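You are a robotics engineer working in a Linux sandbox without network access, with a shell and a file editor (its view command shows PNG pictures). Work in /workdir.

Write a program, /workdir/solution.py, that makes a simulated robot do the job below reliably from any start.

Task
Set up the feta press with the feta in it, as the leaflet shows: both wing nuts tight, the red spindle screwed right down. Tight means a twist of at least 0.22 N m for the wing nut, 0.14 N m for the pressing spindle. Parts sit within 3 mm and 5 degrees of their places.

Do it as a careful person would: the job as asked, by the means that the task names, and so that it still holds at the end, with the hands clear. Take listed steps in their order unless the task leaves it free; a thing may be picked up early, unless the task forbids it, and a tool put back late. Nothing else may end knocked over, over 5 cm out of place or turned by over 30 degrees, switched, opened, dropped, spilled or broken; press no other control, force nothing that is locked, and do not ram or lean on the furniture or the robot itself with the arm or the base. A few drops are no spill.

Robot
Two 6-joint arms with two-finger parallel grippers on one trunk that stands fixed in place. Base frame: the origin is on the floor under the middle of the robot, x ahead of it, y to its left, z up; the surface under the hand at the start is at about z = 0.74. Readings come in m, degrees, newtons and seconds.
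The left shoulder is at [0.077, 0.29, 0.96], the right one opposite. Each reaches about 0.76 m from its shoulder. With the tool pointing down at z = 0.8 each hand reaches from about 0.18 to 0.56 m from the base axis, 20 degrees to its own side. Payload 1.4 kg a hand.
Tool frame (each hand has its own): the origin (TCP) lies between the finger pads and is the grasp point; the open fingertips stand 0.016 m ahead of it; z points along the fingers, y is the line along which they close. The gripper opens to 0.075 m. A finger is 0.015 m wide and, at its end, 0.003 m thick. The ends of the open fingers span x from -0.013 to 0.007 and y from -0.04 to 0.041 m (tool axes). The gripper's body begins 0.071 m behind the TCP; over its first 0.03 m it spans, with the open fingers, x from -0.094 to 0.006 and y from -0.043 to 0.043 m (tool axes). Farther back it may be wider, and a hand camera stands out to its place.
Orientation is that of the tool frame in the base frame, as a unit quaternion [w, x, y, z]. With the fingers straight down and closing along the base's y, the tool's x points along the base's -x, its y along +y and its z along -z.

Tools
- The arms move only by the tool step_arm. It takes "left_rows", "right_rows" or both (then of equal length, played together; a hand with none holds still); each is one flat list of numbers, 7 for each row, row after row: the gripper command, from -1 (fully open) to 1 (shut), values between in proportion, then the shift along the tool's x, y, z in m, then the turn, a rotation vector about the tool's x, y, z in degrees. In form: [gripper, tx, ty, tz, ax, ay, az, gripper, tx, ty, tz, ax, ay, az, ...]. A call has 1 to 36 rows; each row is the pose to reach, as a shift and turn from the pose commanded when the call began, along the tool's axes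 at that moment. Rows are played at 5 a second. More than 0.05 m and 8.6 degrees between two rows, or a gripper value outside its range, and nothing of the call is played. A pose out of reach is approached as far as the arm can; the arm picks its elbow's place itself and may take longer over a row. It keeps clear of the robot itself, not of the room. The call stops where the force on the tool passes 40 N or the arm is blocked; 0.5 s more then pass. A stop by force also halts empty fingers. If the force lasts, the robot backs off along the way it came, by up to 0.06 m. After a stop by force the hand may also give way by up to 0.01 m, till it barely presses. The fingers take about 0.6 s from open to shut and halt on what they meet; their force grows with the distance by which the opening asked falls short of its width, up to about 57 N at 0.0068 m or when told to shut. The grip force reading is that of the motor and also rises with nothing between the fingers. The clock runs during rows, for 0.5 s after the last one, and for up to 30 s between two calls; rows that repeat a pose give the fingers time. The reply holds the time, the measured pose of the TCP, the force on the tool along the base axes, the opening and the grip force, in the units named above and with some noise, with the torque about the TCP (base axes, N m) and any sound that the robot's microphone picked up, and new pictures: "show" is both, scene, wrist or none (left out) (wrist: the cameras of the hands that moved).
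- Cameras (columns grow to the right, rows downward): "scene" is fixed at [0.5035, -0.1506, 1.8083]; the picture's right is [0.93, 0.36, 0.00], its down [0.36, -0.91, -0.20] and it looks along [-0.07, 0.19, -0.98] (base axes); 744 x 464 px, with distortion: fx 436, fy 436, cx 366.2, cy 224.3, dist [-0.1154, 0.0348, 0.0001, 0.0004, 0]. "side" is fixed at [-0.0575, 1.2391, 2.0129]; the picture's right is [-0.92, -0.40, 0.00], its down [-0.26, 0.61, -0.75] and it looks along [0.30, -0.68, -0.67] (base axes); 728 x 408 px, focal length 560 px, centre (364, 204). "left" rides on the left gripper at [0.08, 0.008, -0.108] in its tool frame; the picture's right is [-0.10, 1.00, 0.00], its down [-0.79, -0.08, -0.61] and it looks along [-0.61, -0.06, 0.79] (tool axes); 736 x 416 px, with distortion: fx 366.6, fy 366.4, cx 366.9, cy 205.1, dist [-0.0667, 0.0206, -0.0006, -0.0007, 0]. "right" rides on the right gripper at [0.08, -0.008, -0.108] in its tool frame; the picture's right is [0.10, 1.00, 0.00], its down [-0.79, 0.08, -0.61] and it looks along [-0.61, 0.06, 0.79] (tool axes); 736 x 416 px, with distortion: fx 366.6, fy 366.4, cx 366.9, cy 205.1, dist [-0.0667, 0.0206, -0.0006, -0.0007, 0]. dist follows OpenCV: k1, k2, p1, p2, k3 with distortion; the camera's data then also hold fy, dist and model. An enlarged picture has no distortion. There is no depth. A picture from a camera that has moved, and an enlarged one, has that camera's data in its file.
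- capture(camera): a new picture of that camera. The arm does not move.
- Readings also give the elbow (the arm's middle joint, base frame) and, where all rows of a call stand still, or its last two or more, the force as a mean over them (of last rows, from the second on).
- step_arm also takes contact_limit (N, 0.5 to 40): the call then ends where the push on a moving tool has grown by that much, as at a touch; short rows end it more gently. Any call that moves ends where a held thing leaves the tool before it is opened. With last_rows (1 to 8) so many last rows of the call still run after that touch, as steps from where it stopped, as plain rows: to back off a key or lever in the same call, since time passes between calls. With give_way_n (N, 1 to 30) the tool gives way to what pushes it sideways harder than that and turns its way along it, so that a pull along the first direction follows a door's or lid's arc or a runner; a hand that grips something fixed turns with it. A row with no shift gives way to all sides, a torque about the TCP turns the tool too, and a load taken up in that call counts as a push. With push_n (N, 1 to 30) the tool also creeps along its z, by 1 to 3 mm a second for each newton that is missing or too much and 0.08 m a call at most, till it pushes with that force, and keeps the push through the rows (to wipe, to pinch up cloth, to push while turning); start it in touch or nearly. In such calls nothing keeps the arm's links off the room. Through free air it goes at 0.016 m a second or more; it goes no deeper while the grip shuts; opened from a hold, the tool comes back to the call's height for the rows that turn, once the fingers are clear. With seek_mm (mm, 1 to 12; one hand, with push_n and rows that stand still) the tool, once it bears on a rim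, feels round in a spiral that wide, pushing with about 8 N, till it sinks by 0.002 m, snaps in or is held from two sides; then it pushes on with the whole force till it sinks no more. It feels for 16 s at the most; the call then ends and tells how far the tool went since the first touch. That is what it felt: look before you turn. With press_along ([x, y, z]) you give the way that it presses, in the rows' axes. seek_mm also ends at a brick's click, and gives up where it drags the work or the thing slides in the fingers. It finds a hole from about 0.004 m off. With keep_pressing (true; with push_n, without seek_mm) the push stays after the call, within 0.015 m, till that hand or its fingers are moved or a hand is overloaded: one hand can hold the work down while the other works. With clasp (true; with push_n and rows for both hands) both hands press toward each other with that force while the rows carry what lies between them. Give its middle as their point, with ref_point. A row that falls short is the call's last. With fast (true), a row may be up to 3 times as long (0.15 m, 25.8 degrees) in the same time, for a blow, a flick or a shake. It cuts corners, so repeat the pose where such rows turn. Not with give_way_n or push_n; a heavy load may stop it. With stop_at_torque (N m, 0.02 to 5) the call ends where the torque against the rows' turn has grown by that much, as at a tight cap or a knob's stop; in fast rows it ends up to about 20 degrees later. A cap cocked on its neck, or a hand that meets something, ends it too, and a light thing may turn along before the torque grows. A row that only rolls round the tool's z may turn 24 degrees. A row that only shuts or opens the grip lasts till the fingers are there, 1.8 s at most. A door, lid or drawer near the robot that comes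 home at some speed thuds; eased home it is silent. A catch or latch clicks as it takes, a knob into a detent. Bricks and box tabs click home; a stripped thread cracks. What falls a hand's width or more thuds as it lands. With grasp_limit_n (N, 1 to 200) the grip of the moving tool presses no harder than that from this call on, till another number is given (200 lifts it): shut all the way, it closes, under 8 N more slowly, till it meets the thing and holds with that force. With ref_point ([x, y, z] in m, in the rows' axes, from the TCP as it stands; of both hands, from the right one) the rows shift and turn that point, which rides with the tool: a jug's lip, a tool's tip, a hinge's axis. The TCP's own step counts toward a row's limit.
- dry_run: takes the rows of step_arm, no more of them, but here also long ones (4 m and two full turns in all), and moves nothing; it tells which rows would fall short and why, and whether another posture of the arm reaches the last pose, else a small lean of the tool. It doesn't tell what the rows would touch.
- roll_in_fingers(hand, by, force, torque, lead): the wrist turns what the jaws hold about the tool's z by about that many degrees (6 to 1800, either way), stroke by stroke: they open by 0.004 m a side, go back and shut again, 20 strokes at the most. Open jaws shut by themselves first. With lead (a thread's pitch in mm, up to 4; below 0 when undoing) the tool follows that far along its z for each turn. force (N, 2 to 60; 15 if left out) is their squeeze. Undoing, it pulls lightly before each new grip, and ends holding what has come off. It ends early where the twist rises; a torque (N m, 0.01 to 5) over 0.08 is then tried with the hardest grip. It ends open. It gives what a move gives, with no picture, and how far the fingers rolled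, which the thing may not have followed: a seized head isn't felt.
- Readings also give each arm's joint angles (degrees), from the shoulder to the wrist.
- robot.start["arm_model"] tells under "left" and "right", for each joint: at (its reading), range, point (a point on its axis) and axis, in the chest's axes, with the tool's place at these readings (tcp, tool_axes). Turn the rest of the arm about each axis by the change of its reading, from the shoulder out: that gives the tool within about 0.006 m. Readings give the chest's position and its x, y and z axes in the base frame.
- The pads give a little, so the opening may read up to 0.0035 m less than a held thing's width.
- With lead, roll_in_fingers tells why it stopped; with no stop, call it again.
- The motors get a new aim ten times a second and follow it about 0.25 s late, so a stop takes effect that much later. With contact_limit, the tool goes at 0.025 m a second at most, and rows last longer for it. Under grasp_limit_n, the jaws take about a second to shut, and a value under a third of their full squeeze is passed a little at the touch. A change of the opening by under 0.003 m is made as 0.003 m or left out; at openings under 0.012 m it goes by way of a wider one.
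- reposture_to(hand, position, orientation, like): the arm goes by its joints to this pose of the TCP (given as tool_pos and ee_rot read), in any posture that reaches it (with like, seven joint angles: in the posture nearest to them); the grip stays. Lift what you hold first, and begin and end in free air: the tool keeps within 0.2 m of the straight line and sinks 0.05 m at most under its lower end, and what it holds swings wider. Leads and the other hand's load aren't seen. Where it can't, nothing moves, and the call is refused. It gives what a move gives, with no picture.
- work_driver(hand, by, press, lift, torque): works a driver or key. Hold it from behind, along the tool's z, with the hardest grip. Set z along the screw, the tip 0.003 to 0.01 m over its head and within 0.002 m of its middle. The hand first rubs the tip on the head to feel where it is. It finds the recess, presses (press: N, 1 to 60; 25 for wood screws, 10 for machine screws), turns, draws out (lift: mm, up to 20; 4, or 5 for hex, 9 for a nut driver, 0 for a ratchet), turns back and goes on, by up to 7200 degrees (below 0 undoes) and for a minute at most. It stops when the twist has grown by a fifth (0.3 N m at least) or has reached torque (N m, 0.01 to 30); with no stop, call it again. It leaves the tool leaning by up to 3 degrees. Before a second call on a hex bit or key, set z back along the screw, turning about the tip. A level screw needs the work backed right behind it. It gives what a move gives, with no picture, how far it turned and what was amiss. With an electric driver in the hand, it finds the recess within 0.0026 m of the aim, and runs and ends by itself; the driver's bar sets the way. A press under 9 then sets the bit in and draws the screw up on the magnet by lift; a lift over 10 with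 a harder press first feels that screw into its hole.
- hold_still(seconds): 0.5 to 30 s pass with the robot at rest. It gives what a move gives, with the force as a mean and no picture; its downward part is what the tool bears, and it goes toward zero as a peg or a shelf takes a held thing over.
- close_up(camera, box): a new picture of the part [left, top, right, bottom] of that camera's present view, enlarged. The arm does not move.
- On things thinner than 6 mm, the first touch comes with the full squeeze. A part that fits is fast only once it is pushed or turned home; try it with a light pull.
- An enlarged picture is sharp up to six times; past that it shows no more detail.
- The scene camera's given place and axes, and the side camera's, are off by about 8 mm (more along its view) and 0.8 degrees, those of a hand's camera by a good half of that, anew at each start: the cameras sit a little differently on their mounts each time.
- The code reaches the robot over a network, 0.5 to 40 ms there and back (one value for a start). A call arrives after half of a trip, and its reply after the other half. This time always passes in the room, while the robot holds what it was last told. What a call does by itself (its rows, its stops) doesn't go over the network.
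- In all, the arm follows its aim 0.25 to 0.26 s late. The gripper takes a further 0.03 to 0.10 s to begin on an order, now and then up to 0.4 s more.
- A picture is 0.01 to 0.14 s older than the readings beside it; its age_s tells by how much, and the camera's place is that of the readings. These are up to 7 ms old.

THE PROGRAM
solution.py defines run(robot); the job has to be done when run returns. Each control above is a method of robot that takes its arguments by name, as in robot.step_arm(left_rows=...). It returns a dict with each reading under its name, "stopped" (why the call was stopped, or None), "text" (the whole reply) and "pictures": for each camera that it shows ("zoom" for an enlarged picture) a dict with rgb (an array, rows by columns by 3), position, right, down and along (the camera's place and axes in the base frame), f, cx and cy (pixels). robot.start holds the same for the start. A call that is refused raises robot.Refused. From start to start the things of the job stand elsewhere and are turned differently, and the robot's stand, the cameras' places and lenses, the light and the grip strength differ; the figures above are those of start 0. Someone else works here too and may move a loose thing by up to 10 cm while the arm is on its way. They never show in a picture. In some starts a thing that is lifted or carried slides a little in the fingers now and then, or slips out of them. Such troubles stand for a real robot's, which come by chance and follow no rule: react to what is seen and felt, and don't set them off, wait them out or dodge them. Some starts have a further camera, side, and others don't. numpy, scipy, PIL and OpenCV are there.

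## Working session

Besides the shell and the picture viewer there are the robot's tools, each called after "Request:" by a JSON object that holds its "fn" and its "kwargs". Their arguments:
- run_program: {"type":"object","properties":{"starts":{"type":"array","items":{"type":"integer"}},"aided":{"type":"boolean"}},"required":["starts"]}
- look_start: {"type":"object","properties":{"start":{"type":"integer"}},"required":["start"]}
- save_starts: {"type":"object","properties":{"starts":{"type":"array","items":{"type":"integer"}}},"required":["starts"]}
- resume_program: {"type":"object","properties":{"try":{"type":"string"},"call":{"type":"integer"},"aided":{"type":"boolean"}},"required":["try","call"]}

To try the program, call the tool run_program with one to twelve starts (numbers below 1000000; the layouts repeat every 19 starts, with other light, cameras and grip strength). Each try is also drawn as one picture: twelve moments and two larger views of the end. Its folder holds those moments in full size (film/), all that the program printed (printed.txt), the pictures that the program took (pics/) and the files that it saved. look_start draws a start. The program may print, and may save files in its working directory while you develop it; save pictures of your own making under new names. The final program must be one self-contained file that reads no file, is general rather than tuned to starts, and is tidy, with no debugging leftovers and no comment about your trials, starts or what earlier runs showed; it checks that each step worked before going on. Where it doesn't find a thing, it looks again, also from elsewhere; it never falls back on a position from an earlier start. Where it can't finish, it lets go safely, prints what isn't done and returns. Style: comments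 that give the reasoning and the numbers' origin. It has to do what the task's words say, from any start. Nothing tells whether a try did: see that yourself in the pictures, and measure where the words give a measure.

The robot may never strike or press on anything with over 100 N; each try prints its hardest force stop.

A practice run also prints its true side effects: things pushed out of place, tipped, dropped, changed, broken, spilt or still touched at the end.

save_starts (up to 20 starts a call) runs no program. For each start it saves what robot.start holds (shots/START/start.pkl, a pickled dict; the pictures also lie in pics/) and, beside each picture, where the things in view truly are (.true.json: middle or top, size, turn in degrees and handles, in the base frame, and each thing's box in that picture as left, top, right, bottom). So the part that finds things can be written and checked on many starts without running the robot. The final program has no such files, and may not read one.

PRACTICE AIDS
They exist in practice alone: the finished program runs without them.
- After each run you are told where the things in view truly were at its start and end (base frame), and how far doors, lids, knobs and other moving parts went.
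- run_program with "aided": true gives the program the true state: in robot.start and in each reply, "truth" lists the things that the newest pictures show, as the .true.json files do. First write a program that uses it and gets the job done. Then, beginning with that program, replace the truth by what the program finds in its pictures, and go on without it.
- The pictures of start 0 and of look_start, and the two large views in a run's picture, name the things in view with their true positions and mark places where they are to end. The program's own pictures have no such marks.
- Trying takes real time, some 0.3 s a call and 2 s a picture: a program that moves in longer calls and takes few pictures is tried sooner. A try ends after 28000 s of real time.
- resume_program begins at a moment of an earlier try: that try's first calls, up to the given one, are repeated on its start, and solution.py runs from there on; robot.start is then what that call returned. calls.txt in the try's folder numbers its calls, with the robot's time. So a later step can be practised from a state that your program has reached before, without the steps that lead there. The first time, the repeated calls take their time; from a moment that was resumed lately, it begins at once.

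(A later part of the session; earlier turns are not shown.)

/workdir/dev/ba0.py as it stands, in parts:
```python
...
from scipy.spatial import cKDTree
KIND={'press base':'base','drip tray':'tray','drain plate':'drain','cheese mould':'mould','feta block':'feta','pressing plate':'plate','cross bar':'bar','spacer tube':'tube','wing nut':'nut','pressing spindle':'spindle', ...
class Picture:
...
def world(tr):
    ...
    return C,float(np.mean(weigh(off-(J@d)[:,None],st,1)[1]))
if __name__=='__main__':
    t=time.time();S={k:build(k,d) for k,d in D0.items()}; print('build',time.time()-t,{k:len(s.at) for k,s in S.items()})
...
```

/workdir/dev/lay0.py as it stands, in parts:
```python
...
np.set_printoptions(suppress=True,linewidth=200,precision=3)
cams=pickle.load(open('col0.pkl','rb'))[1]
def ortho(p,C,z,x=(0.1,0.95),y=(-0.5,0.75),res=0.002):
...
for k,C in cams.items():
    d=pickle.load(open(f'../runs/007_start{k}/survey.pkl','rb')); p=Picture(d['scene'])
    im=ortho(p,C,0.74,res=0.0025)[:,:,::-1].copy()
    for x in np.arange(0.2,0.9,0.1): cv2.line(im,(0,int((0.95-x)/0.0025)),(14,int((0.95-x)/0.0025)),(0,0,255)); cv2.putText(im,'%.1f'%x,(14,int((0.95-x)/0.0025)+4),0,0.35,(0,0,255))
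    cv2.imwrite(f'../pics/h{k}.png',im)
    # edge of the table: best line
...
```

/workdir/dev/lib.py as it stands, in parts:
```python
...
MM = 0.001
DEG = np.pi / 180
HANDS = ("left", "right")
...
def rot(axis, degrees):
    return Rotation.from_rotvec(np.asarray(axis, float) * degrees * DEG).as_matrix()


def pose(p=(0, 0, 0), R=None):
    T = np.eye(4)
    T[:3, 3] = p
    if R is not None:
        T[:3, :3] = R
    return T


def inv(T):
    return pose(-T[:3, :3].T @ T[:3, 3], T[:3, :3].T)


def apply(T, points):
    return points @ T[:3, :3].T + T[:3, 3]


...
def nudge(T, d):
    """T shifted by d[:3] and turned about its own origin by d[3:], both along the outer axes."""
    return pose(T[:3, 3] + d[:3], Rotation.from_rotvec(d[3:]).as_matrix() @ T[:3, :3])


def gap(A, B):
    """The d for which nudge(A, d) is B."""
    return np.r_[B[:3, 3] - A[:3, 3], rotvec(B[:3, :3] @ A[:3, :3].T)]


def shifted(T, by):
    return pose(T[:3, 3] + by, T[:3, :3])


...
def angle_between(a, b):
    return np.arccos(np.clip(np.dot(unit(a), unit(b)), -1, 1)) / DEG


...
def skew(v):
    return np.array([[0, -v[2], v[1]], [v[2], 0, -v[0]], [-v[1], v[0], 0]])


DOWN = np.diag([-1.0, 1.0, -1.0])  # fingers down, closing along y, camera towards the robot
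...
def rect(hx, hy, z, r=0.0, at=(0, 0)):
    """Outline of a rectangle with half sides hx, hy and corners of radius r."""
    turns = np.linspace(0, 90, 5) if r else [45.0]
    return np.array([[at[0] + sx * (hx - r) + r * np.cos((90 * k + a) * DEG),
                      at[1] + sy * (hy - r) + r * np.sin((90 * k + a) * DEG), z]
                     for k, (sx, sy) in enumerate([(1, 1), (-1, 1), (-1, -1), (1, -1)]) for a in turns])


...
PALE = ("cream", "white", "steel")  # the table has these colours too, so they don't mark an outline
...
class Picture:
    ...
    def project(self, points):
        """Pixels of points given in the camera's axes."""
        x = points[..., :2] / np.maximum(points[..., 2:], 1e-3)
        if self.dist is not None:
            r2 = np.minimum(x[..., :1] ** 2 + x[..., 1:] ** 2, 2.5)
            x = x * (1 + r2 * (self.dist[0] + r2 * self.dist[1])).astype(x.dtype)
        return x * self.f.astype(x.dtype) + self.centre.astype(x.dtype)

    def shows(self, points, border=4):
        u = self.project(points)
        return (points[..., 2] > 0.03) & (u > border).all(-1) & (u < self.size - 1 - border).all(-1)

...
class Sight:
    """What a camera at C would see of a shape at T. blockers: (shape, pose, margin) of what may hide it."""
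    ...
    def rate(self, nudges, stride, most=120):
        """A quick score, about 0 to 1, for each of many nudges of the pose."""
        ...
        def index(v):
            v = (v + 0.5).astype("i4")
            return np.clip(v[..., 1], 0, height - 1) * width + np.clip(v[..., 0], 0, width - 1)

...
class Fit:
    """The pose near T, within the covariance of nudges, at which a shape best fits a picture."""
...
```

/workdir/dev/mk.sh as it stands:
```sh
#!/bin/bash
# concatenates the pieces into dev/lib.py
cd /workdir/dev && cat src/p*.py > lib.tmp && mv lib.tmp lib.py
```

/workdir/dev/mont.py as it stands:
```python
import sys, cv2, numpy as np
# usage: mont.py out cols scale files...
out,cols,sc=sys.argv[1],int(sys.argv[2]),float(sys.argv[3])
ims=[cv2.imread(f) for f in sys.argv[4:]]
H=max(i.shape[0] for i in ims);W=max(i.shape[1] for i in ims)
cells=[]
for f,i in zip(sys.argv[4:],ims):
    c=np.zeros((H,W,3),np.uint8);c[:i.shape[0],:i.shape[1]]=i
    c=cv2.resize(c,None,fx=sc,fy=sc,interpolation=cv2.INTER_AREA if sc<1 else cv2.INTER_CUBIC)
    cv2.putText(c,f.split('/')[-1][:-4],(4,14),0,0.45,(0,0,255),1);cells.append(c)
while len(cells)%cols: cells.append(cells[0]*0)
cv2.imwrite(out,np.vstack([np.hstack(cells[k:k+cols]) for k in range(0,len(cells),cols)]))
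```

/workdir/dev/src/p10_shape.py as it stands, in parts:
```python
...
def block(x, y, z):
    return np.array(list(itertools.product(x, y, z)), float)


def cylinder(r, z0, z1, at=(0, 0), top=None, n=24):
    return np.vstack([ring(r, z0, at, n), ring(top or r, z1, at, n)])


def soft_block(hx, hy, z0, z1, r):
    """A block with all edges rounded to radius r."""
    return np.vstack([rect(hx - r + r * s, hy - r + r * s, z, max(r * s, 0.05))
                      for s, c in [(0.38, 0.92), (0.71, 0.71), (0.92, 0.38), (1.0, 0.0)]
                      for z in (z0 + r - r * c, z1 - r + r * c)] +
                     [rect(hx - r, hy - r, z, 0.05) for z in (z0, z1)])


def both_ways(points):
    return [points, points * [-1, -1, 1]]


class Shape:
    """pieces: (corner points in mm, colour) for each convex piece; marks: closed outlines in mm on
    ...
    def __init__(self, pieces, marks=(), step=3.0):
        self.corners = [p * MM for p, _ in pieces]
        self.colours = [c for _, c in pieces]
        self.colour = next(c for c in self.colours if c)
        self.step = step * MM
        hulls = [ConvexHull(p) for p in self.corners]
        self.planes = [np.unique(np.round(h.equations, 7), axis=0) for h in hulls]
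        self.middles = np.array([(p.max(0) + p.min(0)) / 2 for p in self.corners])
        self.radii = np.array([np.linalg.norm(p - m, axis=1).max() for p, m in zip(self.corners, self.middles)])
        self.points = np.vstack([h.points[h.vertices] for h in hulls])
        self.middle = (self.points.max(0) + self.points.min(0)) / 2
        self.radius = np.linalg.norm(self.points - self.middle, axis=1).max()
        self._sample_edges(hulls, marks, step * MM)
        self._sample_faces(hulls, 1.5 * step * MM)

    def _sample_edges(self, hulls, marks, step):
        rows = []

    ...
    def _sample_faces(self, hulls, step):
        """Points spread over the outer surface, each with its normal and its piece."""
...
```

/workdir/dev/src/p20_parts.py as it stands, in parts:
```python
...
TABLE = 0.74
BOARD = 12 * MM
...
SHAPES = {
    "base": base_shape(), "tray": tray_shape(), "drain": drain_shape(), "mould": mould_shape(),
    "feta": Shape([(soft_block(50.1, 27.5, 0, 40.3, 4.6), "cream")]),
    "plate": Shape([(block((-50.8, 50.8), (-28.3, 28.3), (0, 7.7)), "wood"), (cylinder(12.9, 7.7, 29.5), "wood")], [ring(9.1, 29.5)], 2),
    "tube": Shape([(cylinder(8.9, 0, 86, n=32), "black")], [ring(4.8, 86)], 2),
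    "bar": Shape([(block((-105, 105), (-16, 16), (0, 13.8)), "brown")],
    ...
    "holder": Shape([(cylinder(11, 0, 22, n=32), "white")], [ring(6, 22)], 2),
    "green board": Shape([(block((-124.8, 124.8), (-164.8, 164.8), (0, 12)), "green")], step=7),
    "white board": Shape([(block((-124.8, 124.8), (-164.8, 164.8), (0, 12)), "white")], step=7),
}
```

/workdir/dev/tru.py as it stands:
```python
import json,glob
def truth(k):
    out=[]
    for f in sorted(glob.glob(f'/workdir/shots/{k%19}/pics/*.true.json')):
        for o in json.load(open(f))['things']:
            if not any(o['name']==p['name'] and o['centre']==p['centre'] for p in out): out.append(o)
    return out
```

View /workdir/pics/m.png

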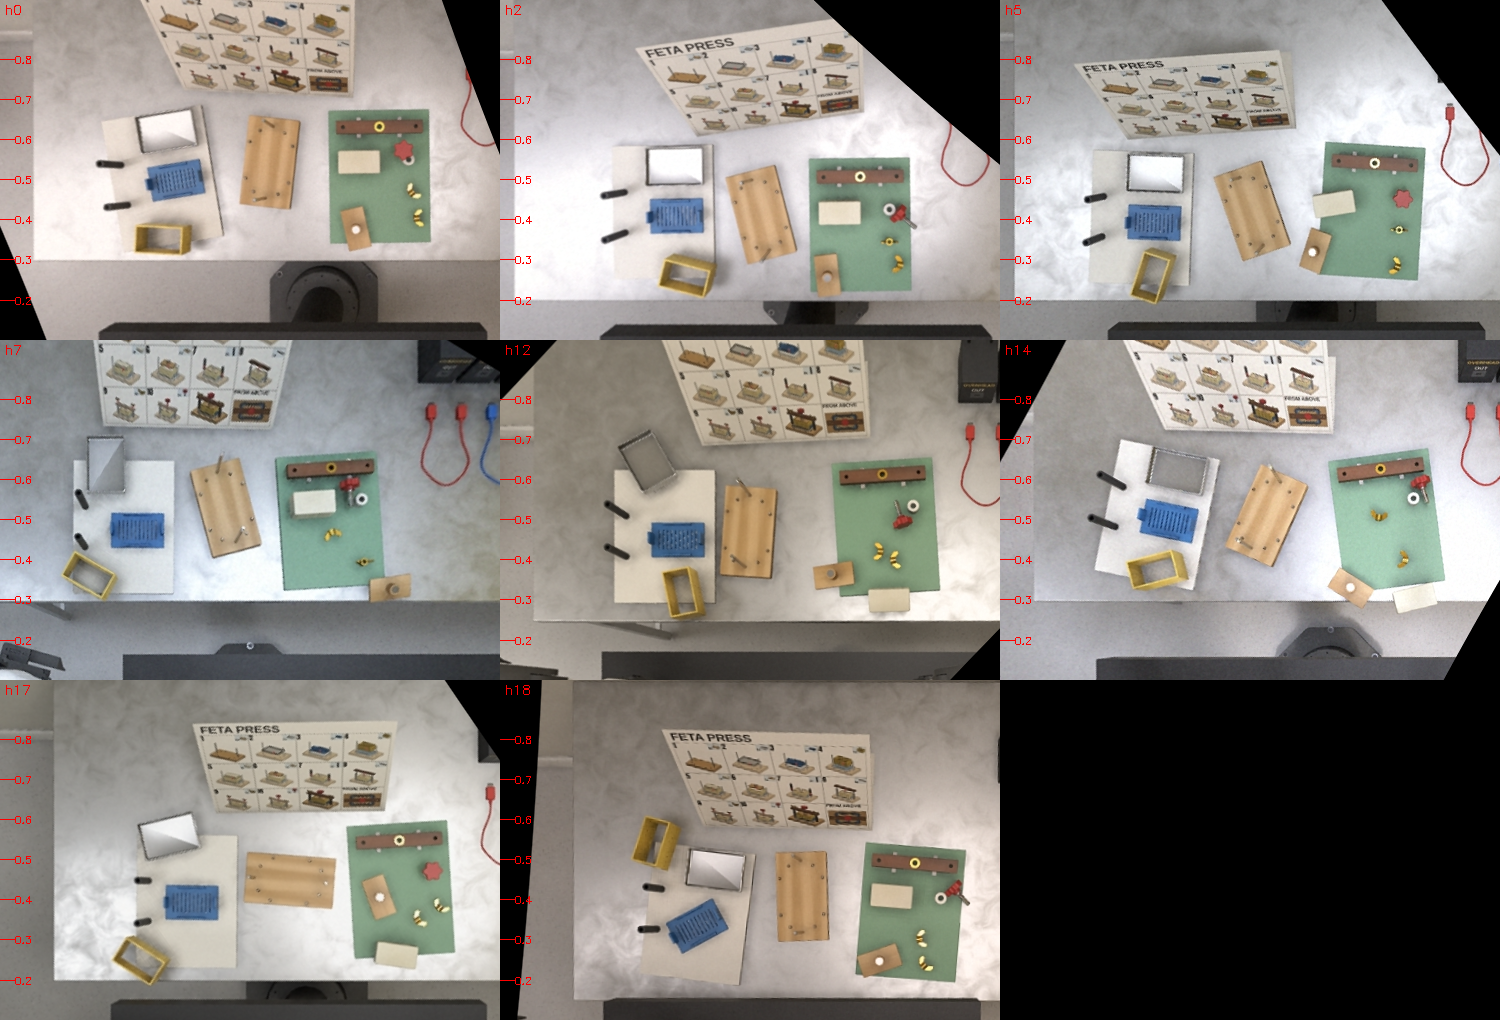

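```bash
cd /workdir/dev && python3 - <<'EOF'
p='/workdir/dev/src/p20_parts.py'; s=open(p).read()
s=s.replace('''step=7),
}
''','''step=7),
    "leaflet": Shape([(np.array([[x, y, z] for y in (-210, 210) for x, z in [(-96, 0), (38, 265), (96, 0)]]), "white")], step=9),
    "cradle": Shape([(p, "white") for p in both_ways(block((43, 55), (-23, 23), (-10, 9)))], step=5),
    "peg": Shape([(cylinder(4.5, 0, 14, n=8), "white")]),
}

# A finger in the tool's axes, from its tip back: z, x of its two edges, y of its outer and inner face.
FINGER_SECTIONS = [(16, 5.3, -5.5, 2.6, 0), (10.7, 7.3, -10.4, 2.3, 0), (2, 7.2, -18.2, 3.7, 0), (-13.7, 7.5, -31.6, 6.35, 0.8),
                   (-26.6, 7.7, -43, 11.4, 1.5), (-45.1, 7.8, -61, 19.2, 2.9), (-56, 7.8, -100, 25, 2)]
OPEN = 0.075


def finger_pieces(side, width=0.0, bulk=0.0):
    """bulk: how much thicker than at its edge the finger is taken to be, as a share."""
    cuts = [np.array([[front, inner, z], [front, outer * (1 + bulk), z], [back, inner + 2 + bulk * outer, z], [back, inner, z]])
            for z, front, back, outer, inner in FINGER_SECTIONS]
    return [((np.vstack(pair) + width / 2 / MM * Y) * [1, side, 1], "black") for pair in zip(cuts, cuts[1:])]


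def jaws_shape(width):
    """Both fingers as their own camera sees them: only their outlines stand out."""
    shape = Shape(finger_pieces(1, width)[:-1] + finger_pieces(-1, width)[:-1], step=1.5)
    shape.sharp[:] = False
    return shape


FINGERS = {side: Shape(finger_pieces(side, bulk=0.2), step=9) for side in (1, -1)}
PALM = Shape([(block((-103, 8), (-50, 50), (-86, -56)), "black"), (block((-30, 8), (-66, 66), (-75, -55)), "black"),
              (cylinder(31, -215, -86, (-45, 0), n=12), "black"), (block((-20, 75), (-14, 14), (-133, -115)), "black"),
              (soft_block(19, 26, -143, -104, 12) + 88 * X, "black")], step=12)


def gripper(T, width):
    """The gripper's shapes with their poses, for a tool pose and an opening."""
    return [(FINGERS[side], T @ pose(side * width / 2 * Y)) for side in (1, -1)] + [(PALM, T)]
''')
open(p,'w').write(s)
EOF
cat > src/p40_world.py <<'EOF'


# --------------------------------------------------------------------------------------
# The arms. Joints: swing, shoulder, elbow, wrist pitch, wrist yaw, roll; lengths from arm_model.
# --------------------------------------------------------------------------------------
HIP = {"left": np.array([0.06, 0.3, 0.96]), "right": np.array([0.06, -0.3, 0.96])}  # swing axis at shoulder height
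SHOULDER, UPPER, FORE, CRANK, WRIST = 0.02, 0.264, 0.2522, 13.76, 0.0738
TCP = np.array([0.0443, 0, 0.1665])  # from the wrist yaw joint, in the tool's axes
# A little inside the joints' ranges; past these values of elbow and pitch the controller leans the tool.
LOWEST, HIGHEST = np.array([-140, -60, 36, -80, -80, -116]), np.array([140, 110, 168, 83, 80, 116])


def forward(hand, q):
    """The tool's pose at joint angles q, and each joint's point and axis."""
    swing, shoulder, elbow, pitch, yaw, roll = q * DEG
    out, aside = np.array([np.cos(swing), np.sin(swing), 0]), np.array([-np.sin(swing), np.cos(swing), 0])
    leans = [shoulder, shoulder + elbow - CRANK * DEG, shoulder + elbow + pitch, shoulder + elbow + pitch + np.pi / 2]
    upper, fore, wrist, across = np.sin(leans)[:, None] * out + np.cos(leans)[:, None] * Z
    points = np.cumsum([HIP[hand], SHOULDER * out, UPPER * upper, FORE * fore, WRIST * wrist, 0 * Z], 0)
    z, y = np.cos(yaw) * wrist + np.sin(yaw) * aside, np.cos(yaw) * aside - np.sin(yaw) * wrist
    R = np.array([np.cos(roll) * across + np.sin(roll) * y, np.cos(roll) * y - np.sin(roll) * across, z]).T
    return pose(points[5] + R @ TCP, R), points, np.array([Z, aside, aside, aside, -across, z])


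def joints(hand, T):
    """Joint angles for one tool pose or an array of them; out of reach, the elbow's is below its range."""
    x, z = T[..., :3, 0], T[..., :3, 2]
    w = T[..., :3, 3] - T[..., :3, :3] @ TCP - HIP[hand]
    swing = np.arctan2(w[..., 1], w[..., 0])
    cos, sin = np.cos(swing), np.sin(swing)
    yaw = np.arcsin(np.clip(z[..., 1] * cos - z[..., 0] * sin, -1, 1))
    lean = np.arctan2(z[..., 0] * cos + z[..., 1] * sin, z[..., 2]) % (2 * np.pi)
    across = np.stack([np.cos(lean) * cos, np.cos(lean) * sin, -np.sin(lean)], -1)
    roll = np.arctan2(-np.sum(across * T[..., :3, 1], -1), np.sum(across * x, -1))
    u = np.hypot(w[..., 0], w[..., 1]) - SHOULDER - WRIST * np.sin(lean)
    v = w[..., 2] - WRIST * np.cos(lean)
    far = np.hypot(u, v)
    shoulder = np.arctan2(u, v) - np.arccos(np.clip((UPPER ** 2 + far ** 2 - FORE ** 2) / (2 * UPPER * far), -1, 1))
    elbow = np.arccos(np.clip((far ** 2 - UPPER ** 2 - FORE ** 2) / (2 * UPPER * FORE), -1, 1)) + CRANK * DEG
    return np.stack([swing, shoulder, elbow, lean - shoulder - elbow, yaw, roll], -1) / DEG


def leeway(q):
    """Degrees to the nearest joint limit."""
    return np.minimum(q - LOWEST, HIGHEST - q).min(-1)


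def weight_torques(T, points, axes):
    """Rough torques (N m) of the arm's own weight on its joints, which its sag goes with."""
    middles = np.vstack([(points[1:4] + points[2:5]) / 2, points[4], apply(T, np.array([-0.04, 0, -0.09]))])
    weights = 9.8 * np.array([1.2, 1.0, 0.45, 0.4, 0.7])
    return np.array([axes[j] @ np.cross(weights[k:] @ (middles[k:] - points[j]), -Z) for j, k in enumerate([0, 0, 1, 2, 3, 4])])


def about(p):
    """Takes a small motion (shift, turn about the origin) to the same motion as (shift, turn about p)."""
    A = np.eye(6)
    A[:3, 3:] = -skew(p)
    return A


def turned(R):
    return np.kron(np.eye(2), R)


def spread(mm, degrees):
    """A covariance of nudges; one figure or three for each half."""
    return np.diag(np.r_[np.ones(3) * mm * MM, np.ones(3) * degrees * DEG] ** 2)


# --------------------------------------------------------------------------------------
# One Kalman filter over the poses of all things and cameras and over the arms' errors
# --------------------------------------------------------------------------------------
class Thing:
    """Something with a pose on a parent: None (the room), another Thing or an Arm."""

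    def __init__(self, world, kind, local, cov, parent=None):
        self.kind, self.shape, self.local, self.parent = kind, SHAPES.get(kind), local, parent
        self.index = world.grow(cov, self)

    @property
    def T(self):
        return self.local if self.parent is None else self.parent.T @ self.local

    def slopes(self, n):
        """How the filter's n unknowns move this thing."""
        J = np.zeros((6, n)) if self.parent is None else self.parent.slopes(n)
        J[:, self.index] = about(-self.T[:3, 3]) @ turned(np.eye(3) if self.parent is None else self.parent.T[:3, :3])
        return J

    def correct(self, d):
        self.local = nudge(self.local, d)


class Arm:
    """The true tool pose is the read one with: an offset in each joint, a sag of each joint by its
    torque, a shift of the whole arm, and a small rest that is new in each posture."""
    REST = spread(0.7, 0.25)

    def __init__(self, world, hand, reply):
        self.hand, self.world, self.held, self.grip, self.parent = hand, world, None, -1.0, None
        self.errors = np.r_[np.zeros(6), np.array([0, 0, 0, 0.4, 0, 0]) * DEG, np.zeros(9)]
        cov = np.diag(np.r_[np.array([1, 1, 1, 3, 2, 3, 0, 0.2, 0.2, 0.4, 0.4, 0.2]) * DEG, [0.008] * 3, np.zeros(6)] ** 2)
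        cov[15:, 15:] = self.REST
        self.index = world.grow(cov, self)
        self.read = None
        self.note(reply)
        mount = inv(self.read) @ Picture(reply["pictures"][hand]).told
        self.camera = Thing(world, hand, mount, spread(4.5, 0.35), self)

    def note(self, reply):
        w, x, y, z = reply[self.hand + "_ee_rot"]
        read = pose(reply[self.hand + "_tool_pos"], Rotation.from_quat([x, y, z, w]).as_matrix())
        if self.read is not None:
            moved = gap(self.read, read)
            keep = np.exp(-np.linalg.norm(moved[:3]) / 0.2 - np.linalg.norm(moved[3:]) / (60 * DEG))
            rest, P = self.index[15:], self.world.P
            self.errors[15:] *= keep
            P[rest] *= keep
            P[:, rest] *= keep
            P[np.ix_(rest, rest)] += (1 - keep ** 2) * self.REST
        self.read, self.q = read, joints(self.hand, read)
        self.width, self.squeeze = reply[self.hand + "_gripper_width"], reply[self.hand + "_gripper_force"]
        self.correct(0)

    def bent(self, q):
        return (self.errors[:6] + self.errors[6:12] * weight_torques(*forward(self.hand, q))) / DEG

    def true(self, q):
        return nudge(shifted(forward(self.hand, q + self.bent(q))[0], self.errors[12:15]), self.errors[15:])

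    def aim(self, T):
        """The joint readings at which the tool truly is at T."""
        q = joints(self.hand, shifted(nudge(T, -self.errors[15:]), -self.errors[12:15]))
        return q - self.bent(q - self.bent(q))

    def correct(self, d):
        self.errors = self.errors + d
        self.T = self.true(self.q)

    def slopes(self, n):
        T, points, axes = forward(self.hand, self.q + self.bent(self.q))
        turns = np.c_[np.cross(points + self.errors[12:15], axes), axes].T
        J = np.zeros((6, n))
        J[:, self.index] = np.c_[turns, turns * weight_torques(T, points, axes), np.eye(6)[:, :3], about(-self.T[:3, 3])]
        return J


class World:
    FLOOR = spread(0.15, 0.12)  # what one fit is good for at best, given the shapes' own errors

    def __init__(self, start):
        self.P, self.members = np.zeros((0, 0)), []
        self.arms = {hand: Arm(self, hand, start) for hand in HANDS}
        self.scene = Thing(self, "scene", Picture(start["pictures"]["scene"]).told, spread((7, 7, 12), 0.6))
        self.things = []
        self.edge = None  # x of the table's front edge

    def grow(self, cov, member):
        n = len(self.P)
        self.P = np.pad(self.P, (0, len(cov)))
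        self.P[n:, n:] = cov
        self.members.append(member)
        return np.arange(n, len(self.P))

    def add(self, kind, T, cov):
        self.things.append(Thing(self, kind, T, cov))
        return self.things[-1]

    def all(self, *kinds):
        return [t for t in self.things if t.kind in kinds]

    def loosen(self, thing, cov):
        """The thing may have moved on its parent by this much (in the room's axes)."""
        R = turned(np.eye(3) if thing.parent is None else thing.parent.T[:3, :3])
        self.P[np.ix_(thing.index, thing.index)] += R.T @ cov @ R

    def reset(self, thing, T, cov, parent=None):
        """Forgets where the thing was."""
        self.P[thing.index] = self.P[:, thing.index] = 0
        thing.parent, thing.local = parent, T if parent is None else inv(parent.T) @ T
        self.loosen(thing, cov)

    def attach(self, thing, parent, cov):
        """From now on the thing moves with this parent."""
        n, T, before = len(self.P), thing.T, thing.slopes(len(self.P))
        thing.parent, thing.local = parent, T if parent is None else inv(parent.T) @ T
        after = thing.slopes(n)
        own = after[:, thing.index].copy()
        after[:, thing.index] = 0
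        F = np.eye(n)
        F[thing.index] = np.linalg.solve(own, before - after)
        self.P = F @ self.P @ F.T
        self.loosen(thing, cov)

    def relative(self, thing, other):
        """How the unknowns nudge the thing as seen from the other (or from the room)."""
        n = len(self.P)
        return about(thing.T[:3, 3]) @ (thing.slopes(n) - (0 if other is None else other.slopes(n)))

    def doubt(self, thing, other=None):
        J = self.relative(thing, other)
        return J @ self.P @ J.T + spread(0.05, 0.05)

    def learn(self, J, info, pull):
        """Takes in a measurement of J @ unknowns, given as its information and information vector."""
        gain = self.P @ J.T @ np.linalg.inv(np.eye(len(J)) + info @ J @ self.P @ J.T)
        d = gain @ pull
        self.P = self.P - gain @ info @ J @ self.P
        self.P = (self.P + self.P.T) / 2
        for member in self.members:
            member.correct(d[member.index])

    def accept(self, thing, camera, fit, cov):
        """Takes in a fit that was made with the prior covariance cov."""
        damp = np.linalg.inv(np.eye(6) + fit.info @ self.FLOOR)
        self.learn(self.relative(thing, camera), damp @ fit.info, damp @ (fit.info + np.linalg.inv(cov)) @ fit.d)

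    def blockers(self, thing, camera):
        found = [(t.shape, t.T, 0.7 * MM) for t in self.things if t is not thing and not t.kind.endswith(("board", "cradle", "peg"))]
        for arm in self.arms.values():
            found += [(s, T, (0.7 if arm is camera.parent else 4) * MM) for s, T in gripper(arm.T, arm.width)]
        eye = camera.T[:3, 3]
        own = (PALM, camera.parent.T) if camera.parent else (None, None)
        return [(RAIL if s is PALM and T is own[1] else s, T, margin) for s, T, margin in found]

    def ground(self, points):
        """The height of the table or board under each point."""
        height = np.full(points.shape[:-1], TABLE)
        for board in self.all("green board", "white board"):
            height[(np.abs(apply(inv(board.T), points)[..., :2]) < board.shape.points.max(0)[:2]).all(-1)] = TABLE + BOARD
        return height

    def settle(self, shape, T):
        """The pose, let down and tipped as it would come to rest, which matters over a board's edge."""
        middle, arms = apply(T, shape.middle), (shape.cloud - shape.middle) @ T[:3, :3].T
        arms = arms[arms[:, 2] < arms[:, 2].min() + 4 * MM]
        ground = self.ground(middle + arms)
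        tips = np.array(list(itertools.product(np.arange(-20, 21, 2), repeat=2)) if np.ptp(ground) else [(0, 0)]) * DEG
        heights = (ground - arms[:, 2] * np.cos(np.linalg.norm(tips, axis=1))[:, None] - np.sin(tips) @ (arms[:, [1, 0]] * [1, -1]).T).max(1)
        best = np.argmin(heights + 1e-3 * np.linalg.norm(tips, axis=1))
        R = Rotation.from_rotvec(np.r_[tips[best], 0]).as_matrix() @ T[:3, :3]
        return pose(np.r_[middle[:2], heights[best]] - R @ shape.middle, R), bool(np.ptp(ground))
EOF
python3 - <<'EOF'
p='/workdir/dev/src/p40_world.py'; s=open(p).read()
a=s.index('    def blockers(self'); b=s.index('    def ground(self')
s=s[:a]+'''    def blockers(self, thing, camera):
        found = [(t.shape, t.T, 0.7 * MM) for t in self.things if t is not thing and t.kind not in FLAT]
        for arm in self.arms.values():
            own = arm is camera.parent
            found += [(RAIL if own and s is PALM else s, T, (0.7 if own else 4) * MM) for s, T in gripper(arm.T, arm.width)]
        return found

'''+s[b:]
open(p,'w').write(s)
p='/workdir/dev/src/p20_parts.py'; s=open(p).read()
s=s.replace('''

def gripper(T, width):''','''RAIL = Shape([(block((-103, 8), (-66, 66), (-86, -55)), "black")], step=30)  # what of the palm its own camera sees


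def gripper(T, width):''')
s=s.replace('''
# A finger in the tool''','''FLAT = ("green board", "white board", "cradle", "peg")  # these hide nothing

# A finger in the tool''')
open(p,'w').write(s)
p='/workdir/dev/src/p10_shape.py'; s=open(p).read()
s=s.replace('''        self._sample_faces(hulls, 1.5 * step * MM)
''','''        self._sample_faces(hulls, 1.5 * step * MM)
        cloud = np.vstack([self.points, self.at, self.skin])  # thinned out, to check clearances with
        self.cloud = cloud[np.unique(np.round(cloud / max(1.2 * self.step, 3 * MM)), axis=0, return_index=True)[1]]
''')
open(p,'w').write(s)
EOF
cat > src/p50_survey.py <<'EOF'


# --------------------------------------------------------------------------------------
# Finding things anywhere on the table
# --------------------------------------------------------------------------------------
UPRIGHT, ON_SIDE, ON_END, UPSIDE_DOWN = np.eye(3), rot(X, 90), rot(Y, 90), rot(X, 180)
# How a thing may rest, each with the turn about the vertical after which it looks the same (0: any).
RESTS = {"nut": [(ON_SIDE, 360), (UPRIGHT, 180)], "spindle": [(ON_SIDE, 360), (UPRIGHT, 60)],
         "tube": [(UPRIGHT, 0)], "holder": [(UPRIGHT, 0)]}
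# The least share of its edges, and of its surface in its colour, for a fit to count as the thing.
CONVINCING = {"tray": (0.55, 0.0), "feta": (0.45, 0.6), "nut": (0.45, 0.45), "white board": (0.3, 0.7), "leaflet": (0.3, 0.4)}


def convincing(kind, fit):
    support, tint = CONVINCING.get(kind, (0.5, 0.55))
    return fit.support >= support and fit.tint >= tint


def mosaic(shots):
    """Enlarged pictures of one camera, joined into one."""
    tiles = [Picture(shot) for shot in shots]
    f = tiles[0].f[0]
    corners = np.array([(np.array([0 * t.size, t.size]) - t.centre) * f / t.f for t in tiles])
    low = np.floor(corners.min((0, 1)))
    width, height = np.ceil(corners.max((0, 1)) - low).astype(int)
    total, weight = np.zeros((height, width, 3), "f4"), np.zeros((height, width), "f4")
    for t in tiles:
        M = np.c_[np.diag(f / t.f), -t.centre * f / t.f - low]
        fade = np.outer(*[np.minimum(np.arange(n), np.arange(n)[::-1]).clip(0, 40) for n in t.size[::-1]]).astype("f4")
        total += cv2.warpAffine(t.rgb * fade[..., None], M, (width, height))
        weight += cv2.warpAffine(fade, M, (width, height))
    rgb = np.where(weight[..., None] > 0, total / np.maximum(weight, 1e-6)[..., None], 150).astype("u1")
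    return Picture(dict(shots[0], rgb=rgb, cx=0.5 - low[0], cy=0.5 - low[1]))


def find_edge(picture, C, before):
    """x of the table's front edge: the nearest line along y, short of x = before, that is darker on its near side."""
    xs, ys = np.arange(0.1, before, MM), np.arange(-0.35, 0.6, 4 * MM)
    points = np.stack(np.broadcast_arrays(xs[:, None], ys, TABLE), -1)
    grey = cv2.remap(picture.fine, picture.project(apply(inv(C), points)).astype("f4"), None, cv2.INTER_LINEAR).mean(2)
    rise = cv2.dilate(grey[4:] - grey[:-4], np.ones((7, 1)))  # the camera's error may slant the line
    clear = np.clip(rise / 15, 0, 1).mean(1)
    found = np.flatnonzero(clear > max(0.75, clear.max() - 0.1))
    return xs[2 + found[-1]] if len(found) else None


def scan(world, picture, camera, kind, area, rests=None, skip=None):
    """Fits of the kind, best first, with their middle in the area (x from, x to, y from, y to)."""
    shape, C = SHAPES[kind], camera.T
    middle = np.array([np.mean(area[:2]), np.mean(area[2:]), TABLE])
    far = np.linalg.norm(C[:3, 3] - middle)
    stride = 2 ** int(np.clip(np.round(np.log2(min(shape.radius / 9, 7 * MM) * picture.f[0] / far)), 1, 4))
    step = stride * far / picture.f[0]
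    places = np.stack(np.broadcast_arrays(np.arange(*area[:2], step)[:, None], np.arange(*area[2:], step), TABLE), -1).reshape(-1, 3)
    if kind not in ("green board", "white board", "leaflet", "base"):
        places[:, 2] = world.ground(places) + (10 * MM if kind == "bar" else 0)
    places = places[picture.shows(apply(inv(C), places))]
    if shape.colour not in PALE:  # only where its colour is
        u = np.round(picture.project(apply(inv(C), places + min(shape.middle[2], 0.02) * Z)) / stride).astype(int)
        tint = cv2.dilate(cv2.erode(picture.tint(shape.colour, stride), np.ones((2, 2))), np.ones((int(min(shape.radius, 0.04) / step) * 2 + 1,) * 2))
        places = places[tint[np.clip(u[:, 1], 0, len(tint) - 1), np.clip(u[:, 0], 0, tint.shape[1] - 1)] > 0.5]
    for other in world.things:
        if other is not skip and other.kind not in FLAT + ("holder",) and not kind.endswith("board"):
            at, corners = apply(inv(other.T), places), other.shape.points
            places = places[(np.abs(at - other.shape.middle) > np.ptp(corners, axis=0) / 2 + np.abs(other.T[2, :3]) * 0.03).any(1)]
    tiles = np.floor(places[:, :2] / (0.25 * far))
    trials = []
    for rest, period in rests or RESTS.get(kind, [(UPRIGHT, 180)]):
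        laid = shape.points @ rest.T
        foot = np.r_[(laid.max(0) + laid.min(0))[:2] / 2, laid[:, 2].min()]
        turn = 2 * step / np.linalg.norm((laid - foot)[:, :2], axis=1).max() / DEG
        yaws = np.arange(-30, 30, turn) if kind == "leaflet" else np.linspace(0, period, int(period / turn) + 1, endpoint=False)
        for tile, yaw in itertools.product(np.unique(tiles, axis=0), yaws):
            here = places[(tiles == tile).all(1)]
            T = pose(here.mean(0), rot(Z, yaw)) @ pose(-foot, rest)
            sight = Sight(picture, C, shape, T)
            if len(sight.edge) >= 20:
                nudges = np.c_[here - here.mean(0), 0 * here]
                nudges = nudges[np.argsort(-sight.rate(nudges, stride, 30))[:40]]
                trials += [(score, nudge(T, d)) for score, d in zip(sight.rate(nudges, stride), nudges)]
    trials.sort(key=lambda trial: -trial[0])
    chosen, fits = [], []
    for score, T in trials[:3000]:
        if len(chosen) == 10 or score < 0.6 * trials[0][0]:
            break
        if all(np.linalg.norm(apply(T, shape.middle) - apply(A, shape.middle)) > 3 * step or np.trace(A[:3, :3].T @ T[:3, :3]) < 2.6 for A in chosen):
            chosen.append(T)
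    blockers = world.blockers(skip, camera)
    for T in chosen:
        cov = spread((step / MM, step / MM, 1), (1, 1, step / shape.radius / DEG))
        if kind not in ("green board", "white board", "leaflet", "base", "bar"):
            T, astride = world.settle(shape, T)
            cov = cov + spread((2, 2, 2), (4, 4, 1)) * astride
        fits.append(Fit(picture, C, shape, T, cov, blockers))
    return sorted(fits, key=lambda fit: -fit.score)
EOF
./mk.sh; cat > t_scan.py <<'EOF'
from lib import *
import pickle,time,sys
from tru import truth
from ba0 import KIND
np.set_printoptions(suppress=True,linewidth=200,precision=2)
KIND.update({'green prep board':'green board','white prep board':'white board','feta press leaflet':'leaflet'})
def overlay(w,pic,cam,name,scale=1):
    im=pic.rgb[:,:,::-1].copy()
    for t in w.things:
        s=Sight(pic,cam.T,t.shape,t.T,w.blockers(t,cam))
        if len(s.edge):
            for u in s.pixels: cv2.circle(im,(int(u[0]*16),int(u[1]*16)),14,(255,0,255),-1,cv2.LINE_AA,4)
    cv2.imwrite(name,cv2.resize(im,None,fx=scale,fy=scale,interpolation=cv2.INTER_AREA))
if __name__=='__main__':
  cams=pickle.load(open('col0.pkl','rb'))[1]
  for k in map(int,sys.argv[1:]):
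    d=pickle.load(open(f'../runs/007_start{k}/survey.pkl','rb')); w=World(d['start'])
    for h,s in(('left',1),('right',-1)): w.arms[h].T=pose([0.1,s*.55,1.0],rot(Z,80*s)@DOWN)
    t0=time.time(); pic=mosaic(d['zoom']); w.scene.local=cams[k]; tr=truth(k); line=''
    for kind in('green board','white board','base','leaflet','bar','drain','mould','plate','tube','spindle','nut','tray','feta','holder'):
        t=time.time(); area=(0.6,0.95,-0.2,0.45) if kind=='leaflet' else (0.17,0.72,-0.45,0.68)
        F=scan(w,pic,w.scene,kind,area); got=[]
        for f in F:
            if all(np.linalg.norm(apply(f.T,f.sight.shape.middle)-apply(g.T,f.sight.shape.middle))>max(0.02,0.3*f.sight.shape.radius) for g in got): got.append(f)
        n=2 if kind in('nut','tube') else 1; line+=f'\n {kind} {time.time()-t:.1f}s'
        for i,f in enumerate(got[:n+1]):
            c=apply(f.T,f.sight.shape.middle); e=[np.linalg.norm(np.array(o['centre'])[:2]-c[:2]) for o in tr if KIND.get(o['name'])==kind]
            line+=f' [{f.support:.2f} {f.tint:.2f}'+(f' e{min(e)*1000:.0f}' if e else '')+(f' t{angle_between(f.T[:3,2],Z):.0f}]' if i<n else ']')
            if i<n: w.add(kind,f.T,spread(1,1))
    print(k,'edge',find_edge(pic,w.scene.T,0.36),round(time.time()-t0),line.replace('\n',' |'))
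    overlay(w,pic,w.scene,f'../pics/h{k}.png',0.7)
EOF
python3 t_scan.py 0 2 12 14
```

```text
0 edge 0.30600000000000016 13  | green board 0.9s [0.83 0.68 e0 t0] [0.40 0.48 e92] | white board 2.2s [0.84 0.70 e537 t0] [0.67 0.98 e790] | base 1.3s [0.85 0.99 e1 t1] | leaflet 0.5s [0.74 0.77 t2] [0.53 0.92] | bar 0.8s [0.83 0.83 e0 t1] [0.69 0.48 e194] | drain 0.8s [0.84 0.97 e4 t1] [0.62 0.81 e25] | mould 0.5s [0.85 0.98 e4 t0] [0.30 0.73 e103] | plate 0.3s [0.82 0.94 e1 t0] [0.38 0.21 e440] | tube 0.4s [0.87 0.95 e7 t0] [0.86 0.93 e7 t0] [0.50 1.00 e411] | spindle 1.0s [0.82 1.00 e1 t1] [0.39 0.89 e75] | nut 0.8s [0.77 0.84 e0 t90] [0.71 0.44 e0 t89] [0.48 0.70 e625] | tray 1.7s [0.68 0.98 e7 t1] [0.57 0.99 e51] | feta 0.9s [0.86 1.00 e0 t0] [0.53 0.89 e399] | holder 0.9s [0.52 0.94 t0] [0.48 1.00]
2 edge 0.2070000000000001 15  | green board 1.4s [0.82 0.74 e1 t0] [0.60 0.60 e63] | white board 2.3s [0.83 0.70 e488 t0] [0.69 0.79 e4] | base 1.3s [0.83 0.99 e1 t0] | leaflet 0.7s [0.84 0.81 e11 t3] [0.66 0.81 e212] | bar 0.6s [0.84 0.84 e0 t2] [0.49 0.73 e40] | drain 0.7s [0.82 0.99 e4 t1] [0.57 0.81 e26] | mould 0.8s [0.84 0.99 e3 t0] [0.43 0.82 e27] | plate 0.6s [0.77 0.95 e1 t0] [0.45 0.06 e354] | tube 0.3s [0.86 0.97 e6 t0] [0.86 0.95 e6 t0] [0.49 0.99 e559] | spindle 1.3s [0.70 0.98 e1 t91] [0.50 0.86 e49] | nut 0.8s [0.77 0.99 e1 t90] [0.81 0.88 e0 t0] [0.46 0.33 e491] | tray 1.7s [0.64 0.99 e5 t1] [0.57 0.99 e50] | feta 0.9s [0.86 1.00 e3 t9] [0.62 0.62 e384] | holder 0.9s [0.50 1.00 t1] [0.48 1.00]
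12 edge 0.2530000000000001 13  | green board 1.1s [0.72 0.76 e0 t0] [0.47 0.62 e62] | white board 1.8s [0.73 0.69 e0 t0] [0.58 0.94 e180] | base 1.3s [0.81 1.00 e0 t0] | leaflet 0.6s [0.79 0.68 t3] [0.61 0.80] | bar 0.6s [0.73 0.59 e0 t0] [0.43 0.53 e44] | drain 0.8s [0.82 0.96 e0 t0] [0.61 0.85 e31] | mould 0.5s [0.85 1.00 e0 t0] [0.42 0.86 e26] | plate 0.3s [0.72 0.94 e1 t11] [0.50 0.63 e154] | tube 0.5s [0.84 1.00 e0 t0] [0.84 1.00 e0 t0] [0.64 1.00 e217] | spindle 0.9s [0.68 0.98 e0 t90] [0.47 0.86 e49] | nut 0.9s [0.81 1.00 e0 t90] [0.80 1.00 e1 t90] [0.00 0.00 e503] | tray 1.5s [0.73 0.99 e1 t7] [0.55 0.99 e345] | feta 0.8s [0.83 1.00 e1 t15] [0.52 0.99 e107] | holder 0.9s [0.57 0.79 t1] [0.40 1.00]
14 edge 0.30300000000000016 13  | green board 1.0s [0.76 0.80 e1 t1] | white board 2.3s [0.78 0.73 e1 t0] [0.55 0.81 e113] | base 1.0s [0.80 1.00 e1 t0] | leaflet 0.6s [0.77 0.85 t3] [0.66 0.90] | bar 0.5s [0.77 0.63 e0 t0] [0.53 0.54 e36] | drain 0.8s [0.81 0.99 e1 t0] [0.64 0.83 e31] | mould 0.6s [0.86 0.98 e0 t0] [0.53 0.46 e31] | plate 0.4s [0.82 0.95 e0 t1] | tube 0.4s [0.85 1.00 e0 t0] [0.83 0.99 e1 t0] [0.56 0.87 e597] | spindle 1.1s [0.73 0.99 e0 t90] [0.57 0.86 e49] | nut 0.6s [0.84 0.95 e1 t90] [0.78 0.99 e0 t90] [0.76 1.00 e524] | tray 1.6s [0.74 1.00 e7 t9] [0.54 0.98 e133] | feta 0.9s [0.83 0.99 e1 t12] [0.62 0.50 e567] | holder 0.8s [0.60 1.00 t24] [0.47 1.00]
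```

View /workdir/pics/h14.png

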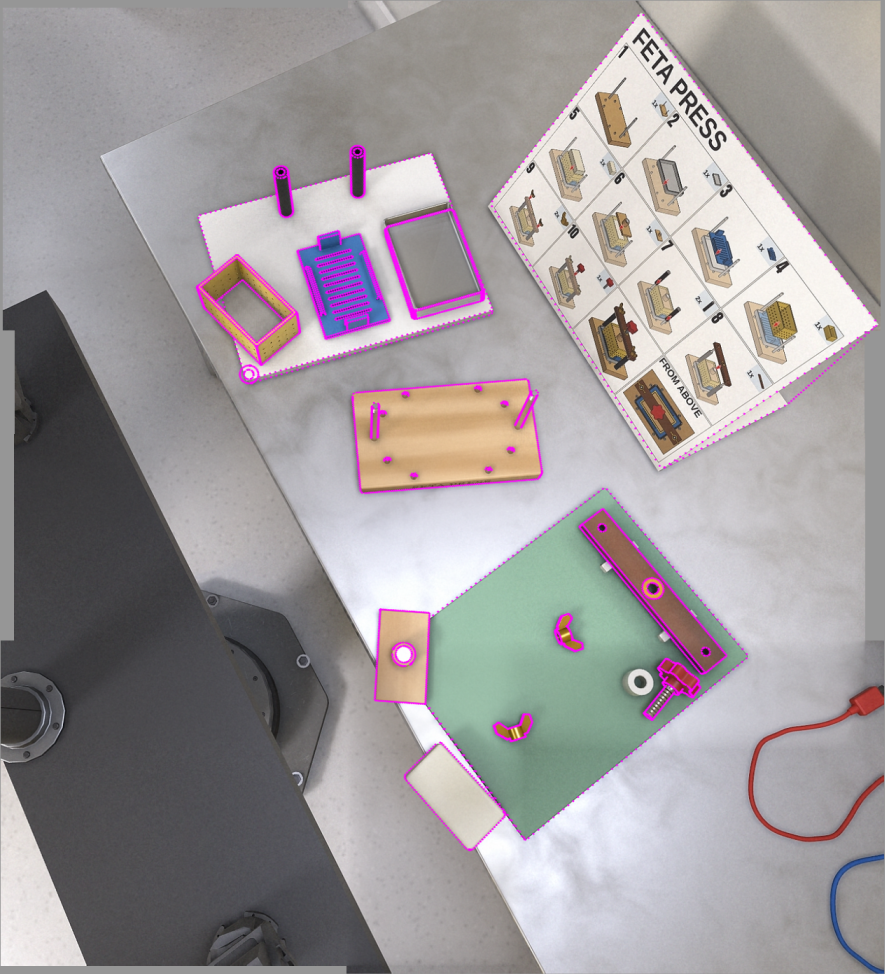

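```bash
cd /workdir/dev && cat > t_tray.py <<'EOF'
from lib import *
import pickle,time,sys
from tru import truth
cams=pickle.load(open('col0.pkl','rb'))[1]
for k in (0,2,5,7,14,18):
    d=pickle.load(open(f'../runs/007_start{k}/survey.pkl','rb')); pic=mosaic(d['zoom']); C=cams[k]
    o=[o for o in truth(k) if o['name']=='drip tray'][0]; T=pose([*o['centre'][:2],o['foot_top_z'][0]],rot(Z,o['yaw']))
    f=Fit(pic,C,SHAPES['tray'],T,spread(0.6,0.4)); print(k,round(f.support,2),end=' ')
    s=f.sight; lo=s.pixels.min(0).astype(int)-12; hi=s.pixels.max(0).astype(int)+12; z=480/(hi-lo).max()
    im=cv2.resize(pic.rgb[lo[1]:hi[1],lo[0]:hi[0],::-1],None,fx=z,fy=z,interpolation=cv2.INTER_CUBIC)
    for u in (s.pixels-lo+0.5)*z-0.5: cv2.circle(im,(int(u[0]*16),int(u[1]*16)),12,(255,0,255),-1,cv2.LINE_AA,4)
    cv2.imwrite(f'../pics/h{k}.png',im)
EOF
python3 t_tray.py; cd ..; python3 dev/mont.py pics/m.png 3 1 pics/h{0,2,5,7,14,18}.png
```

```text
0 0.61 2 0.58 5 0.77 7 0.69 14 0.68 18 0.68 
```

View /workdir/pics/m.png

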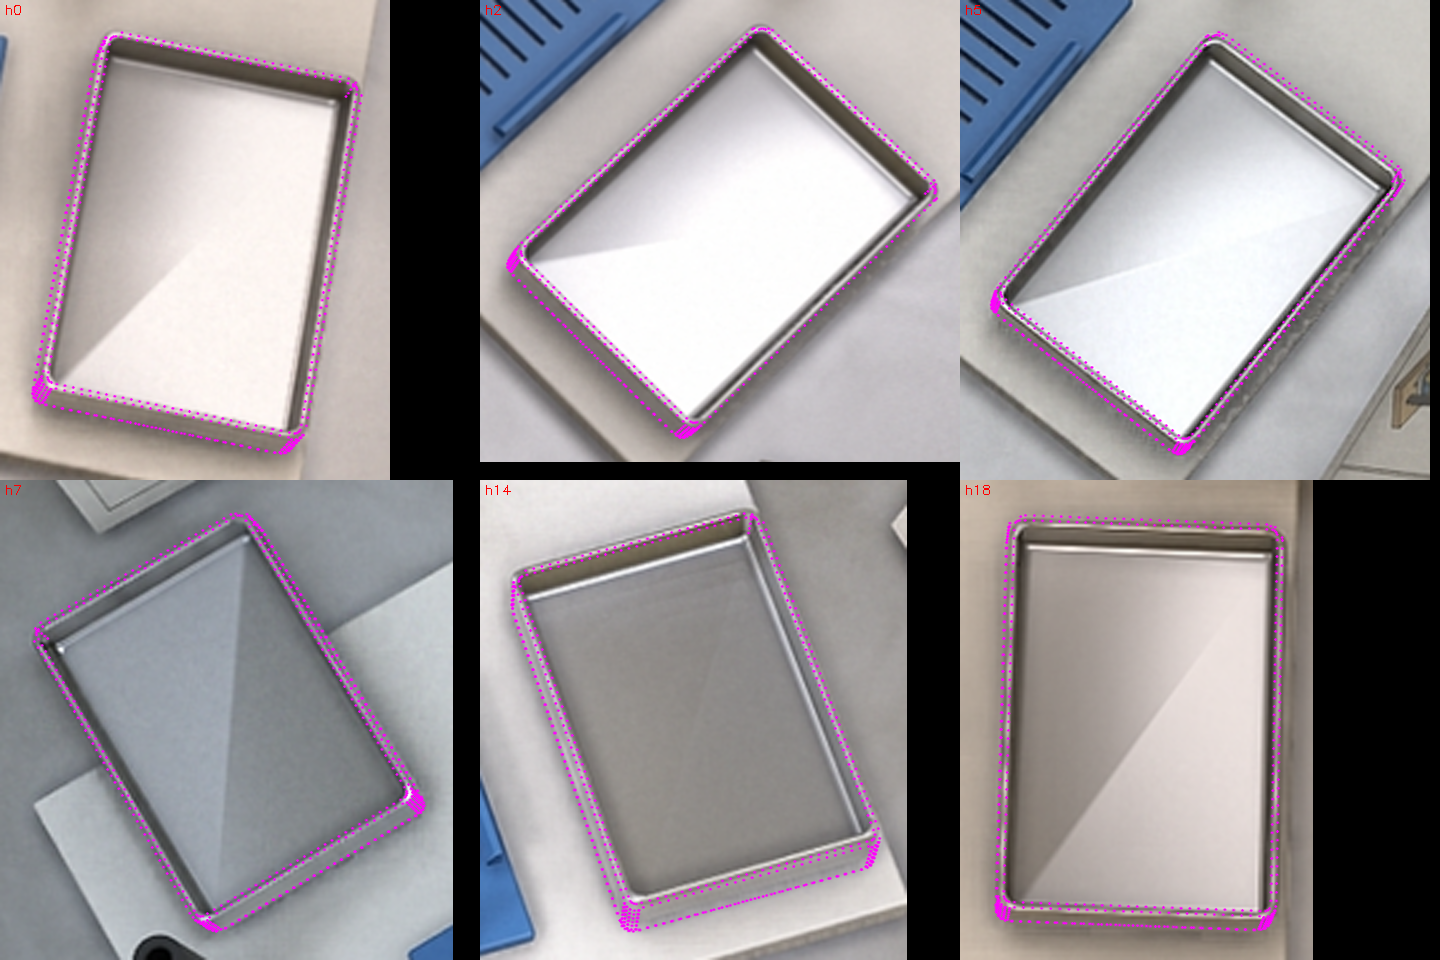

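```bash
cd /workdir/dev && cat > t_tray2.py <<'EOF'
from lib import *
import pickle
D,W,CAM=pickle.load(open('ba1.pkl','rb')); out=[]
for run in '04':
    tr,log=pickle.load(open(f'../runs/004_start{run}/log.pkl','rb')); T=[b[1] for b in W[run] if b[0]=='tray'][0]; key=None
    for j,l in enumerate(log):
        if l.get('full'): key=(run,j)
        if key not in CAM or l['cam'] not in HANDS: continue
        p=Picture(l['pic']); C=CAM[key]; s=Sight(p,C,SHAPES['tray'],T)
        if s.share>0.7: out.append((p.f[0]/np.linalg.norm(C[:3,3]-T[:3,3]),run,j,p,C,T))
out.sort(key=lambda o:-o[0]); print([(round(o[0]),o[1],o[2]) for o in out])
for i,(r,run,j,p,C,T) in enumerate(out[:4]):
    im=p.rgb[:,:,::-1].copy()
    for R,col in[(rect(70,47.5,18,4),(255,0,255)),(rect(68,45.5,2,2),(0,200,0)),(rect(70,47.5,0,4),(0,0,255))]:
        P=np.vstack([np.linspace(a,b,14 if np.linalg.norm(a-b)>9 else 1,endpoint=False) for a,b in zip(R,np.roll(R,-1,0))])
        for u in p.project(apply(inv(C)@T,P*MM)): cv2.circle(im,(int(u[0]*16),int(u[1]*16)),14,col,-1,cv2.LINE_AA,4)
    cv2.imwrite(f'../pics/h{i}.png',im)
EOF
python3 t_tray2.py; cd ..; python3 dev/mont.py pics/m.png 2 1 pics/h{0,1,2,3}.png
```

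```text
[(2269, '0', 27), (2246, '4', 33), (2203, '4', 29), (2195, '4', 31), (2096, '4', 75), (2041, '0', 31), (1996, '4', 39), (1965, '4', 41), (1927, '0', 33), (1906, '4', 37), (1875, '0', 35), (1176, '4', 28), (1172, '4', 30), (1030, '0', 30), (1026, '0', 28), (1011, '4', 34), (1008, '4', 38), (987, '0', 60), (973, '0', 32), (967, '4', 36), (904, '0', 26), (893, '4', 32), (879, '4', 74), (871, '4', 42), (865, '4', 72), (817, '0', 40), (815, '4', 25), (813, '0', 62), (809, '0', 38), (809, '4', 68), (807, '0', 66), (802, '0', 36), (791, '4', 78), (761, '4', 40), (760, '4', 44), (723, '0', 34), (704, '4', 48), (663, '0', 42), (591, '4', 56), (562, '0', 58), (544, '0', 50), (539, '4', 52), (539, '4', 60), (532, '4', 64), (530, '4', 100), (521, '0', 46), (501, '0', 48), (499, '4', 54), (494, '0', 54), (480, '4', 92), (479, '0', 78), (474, '4', 102), (465, '4', 62), (457, '4', 84), (455, '0', 80), (454, '0', 86), (440, '0', 56), (436, '4', 86), (433, '0', 92), (430, '0', 88), (430, '0', 90), (415, '4', 94), (406, '0', 94)]
```

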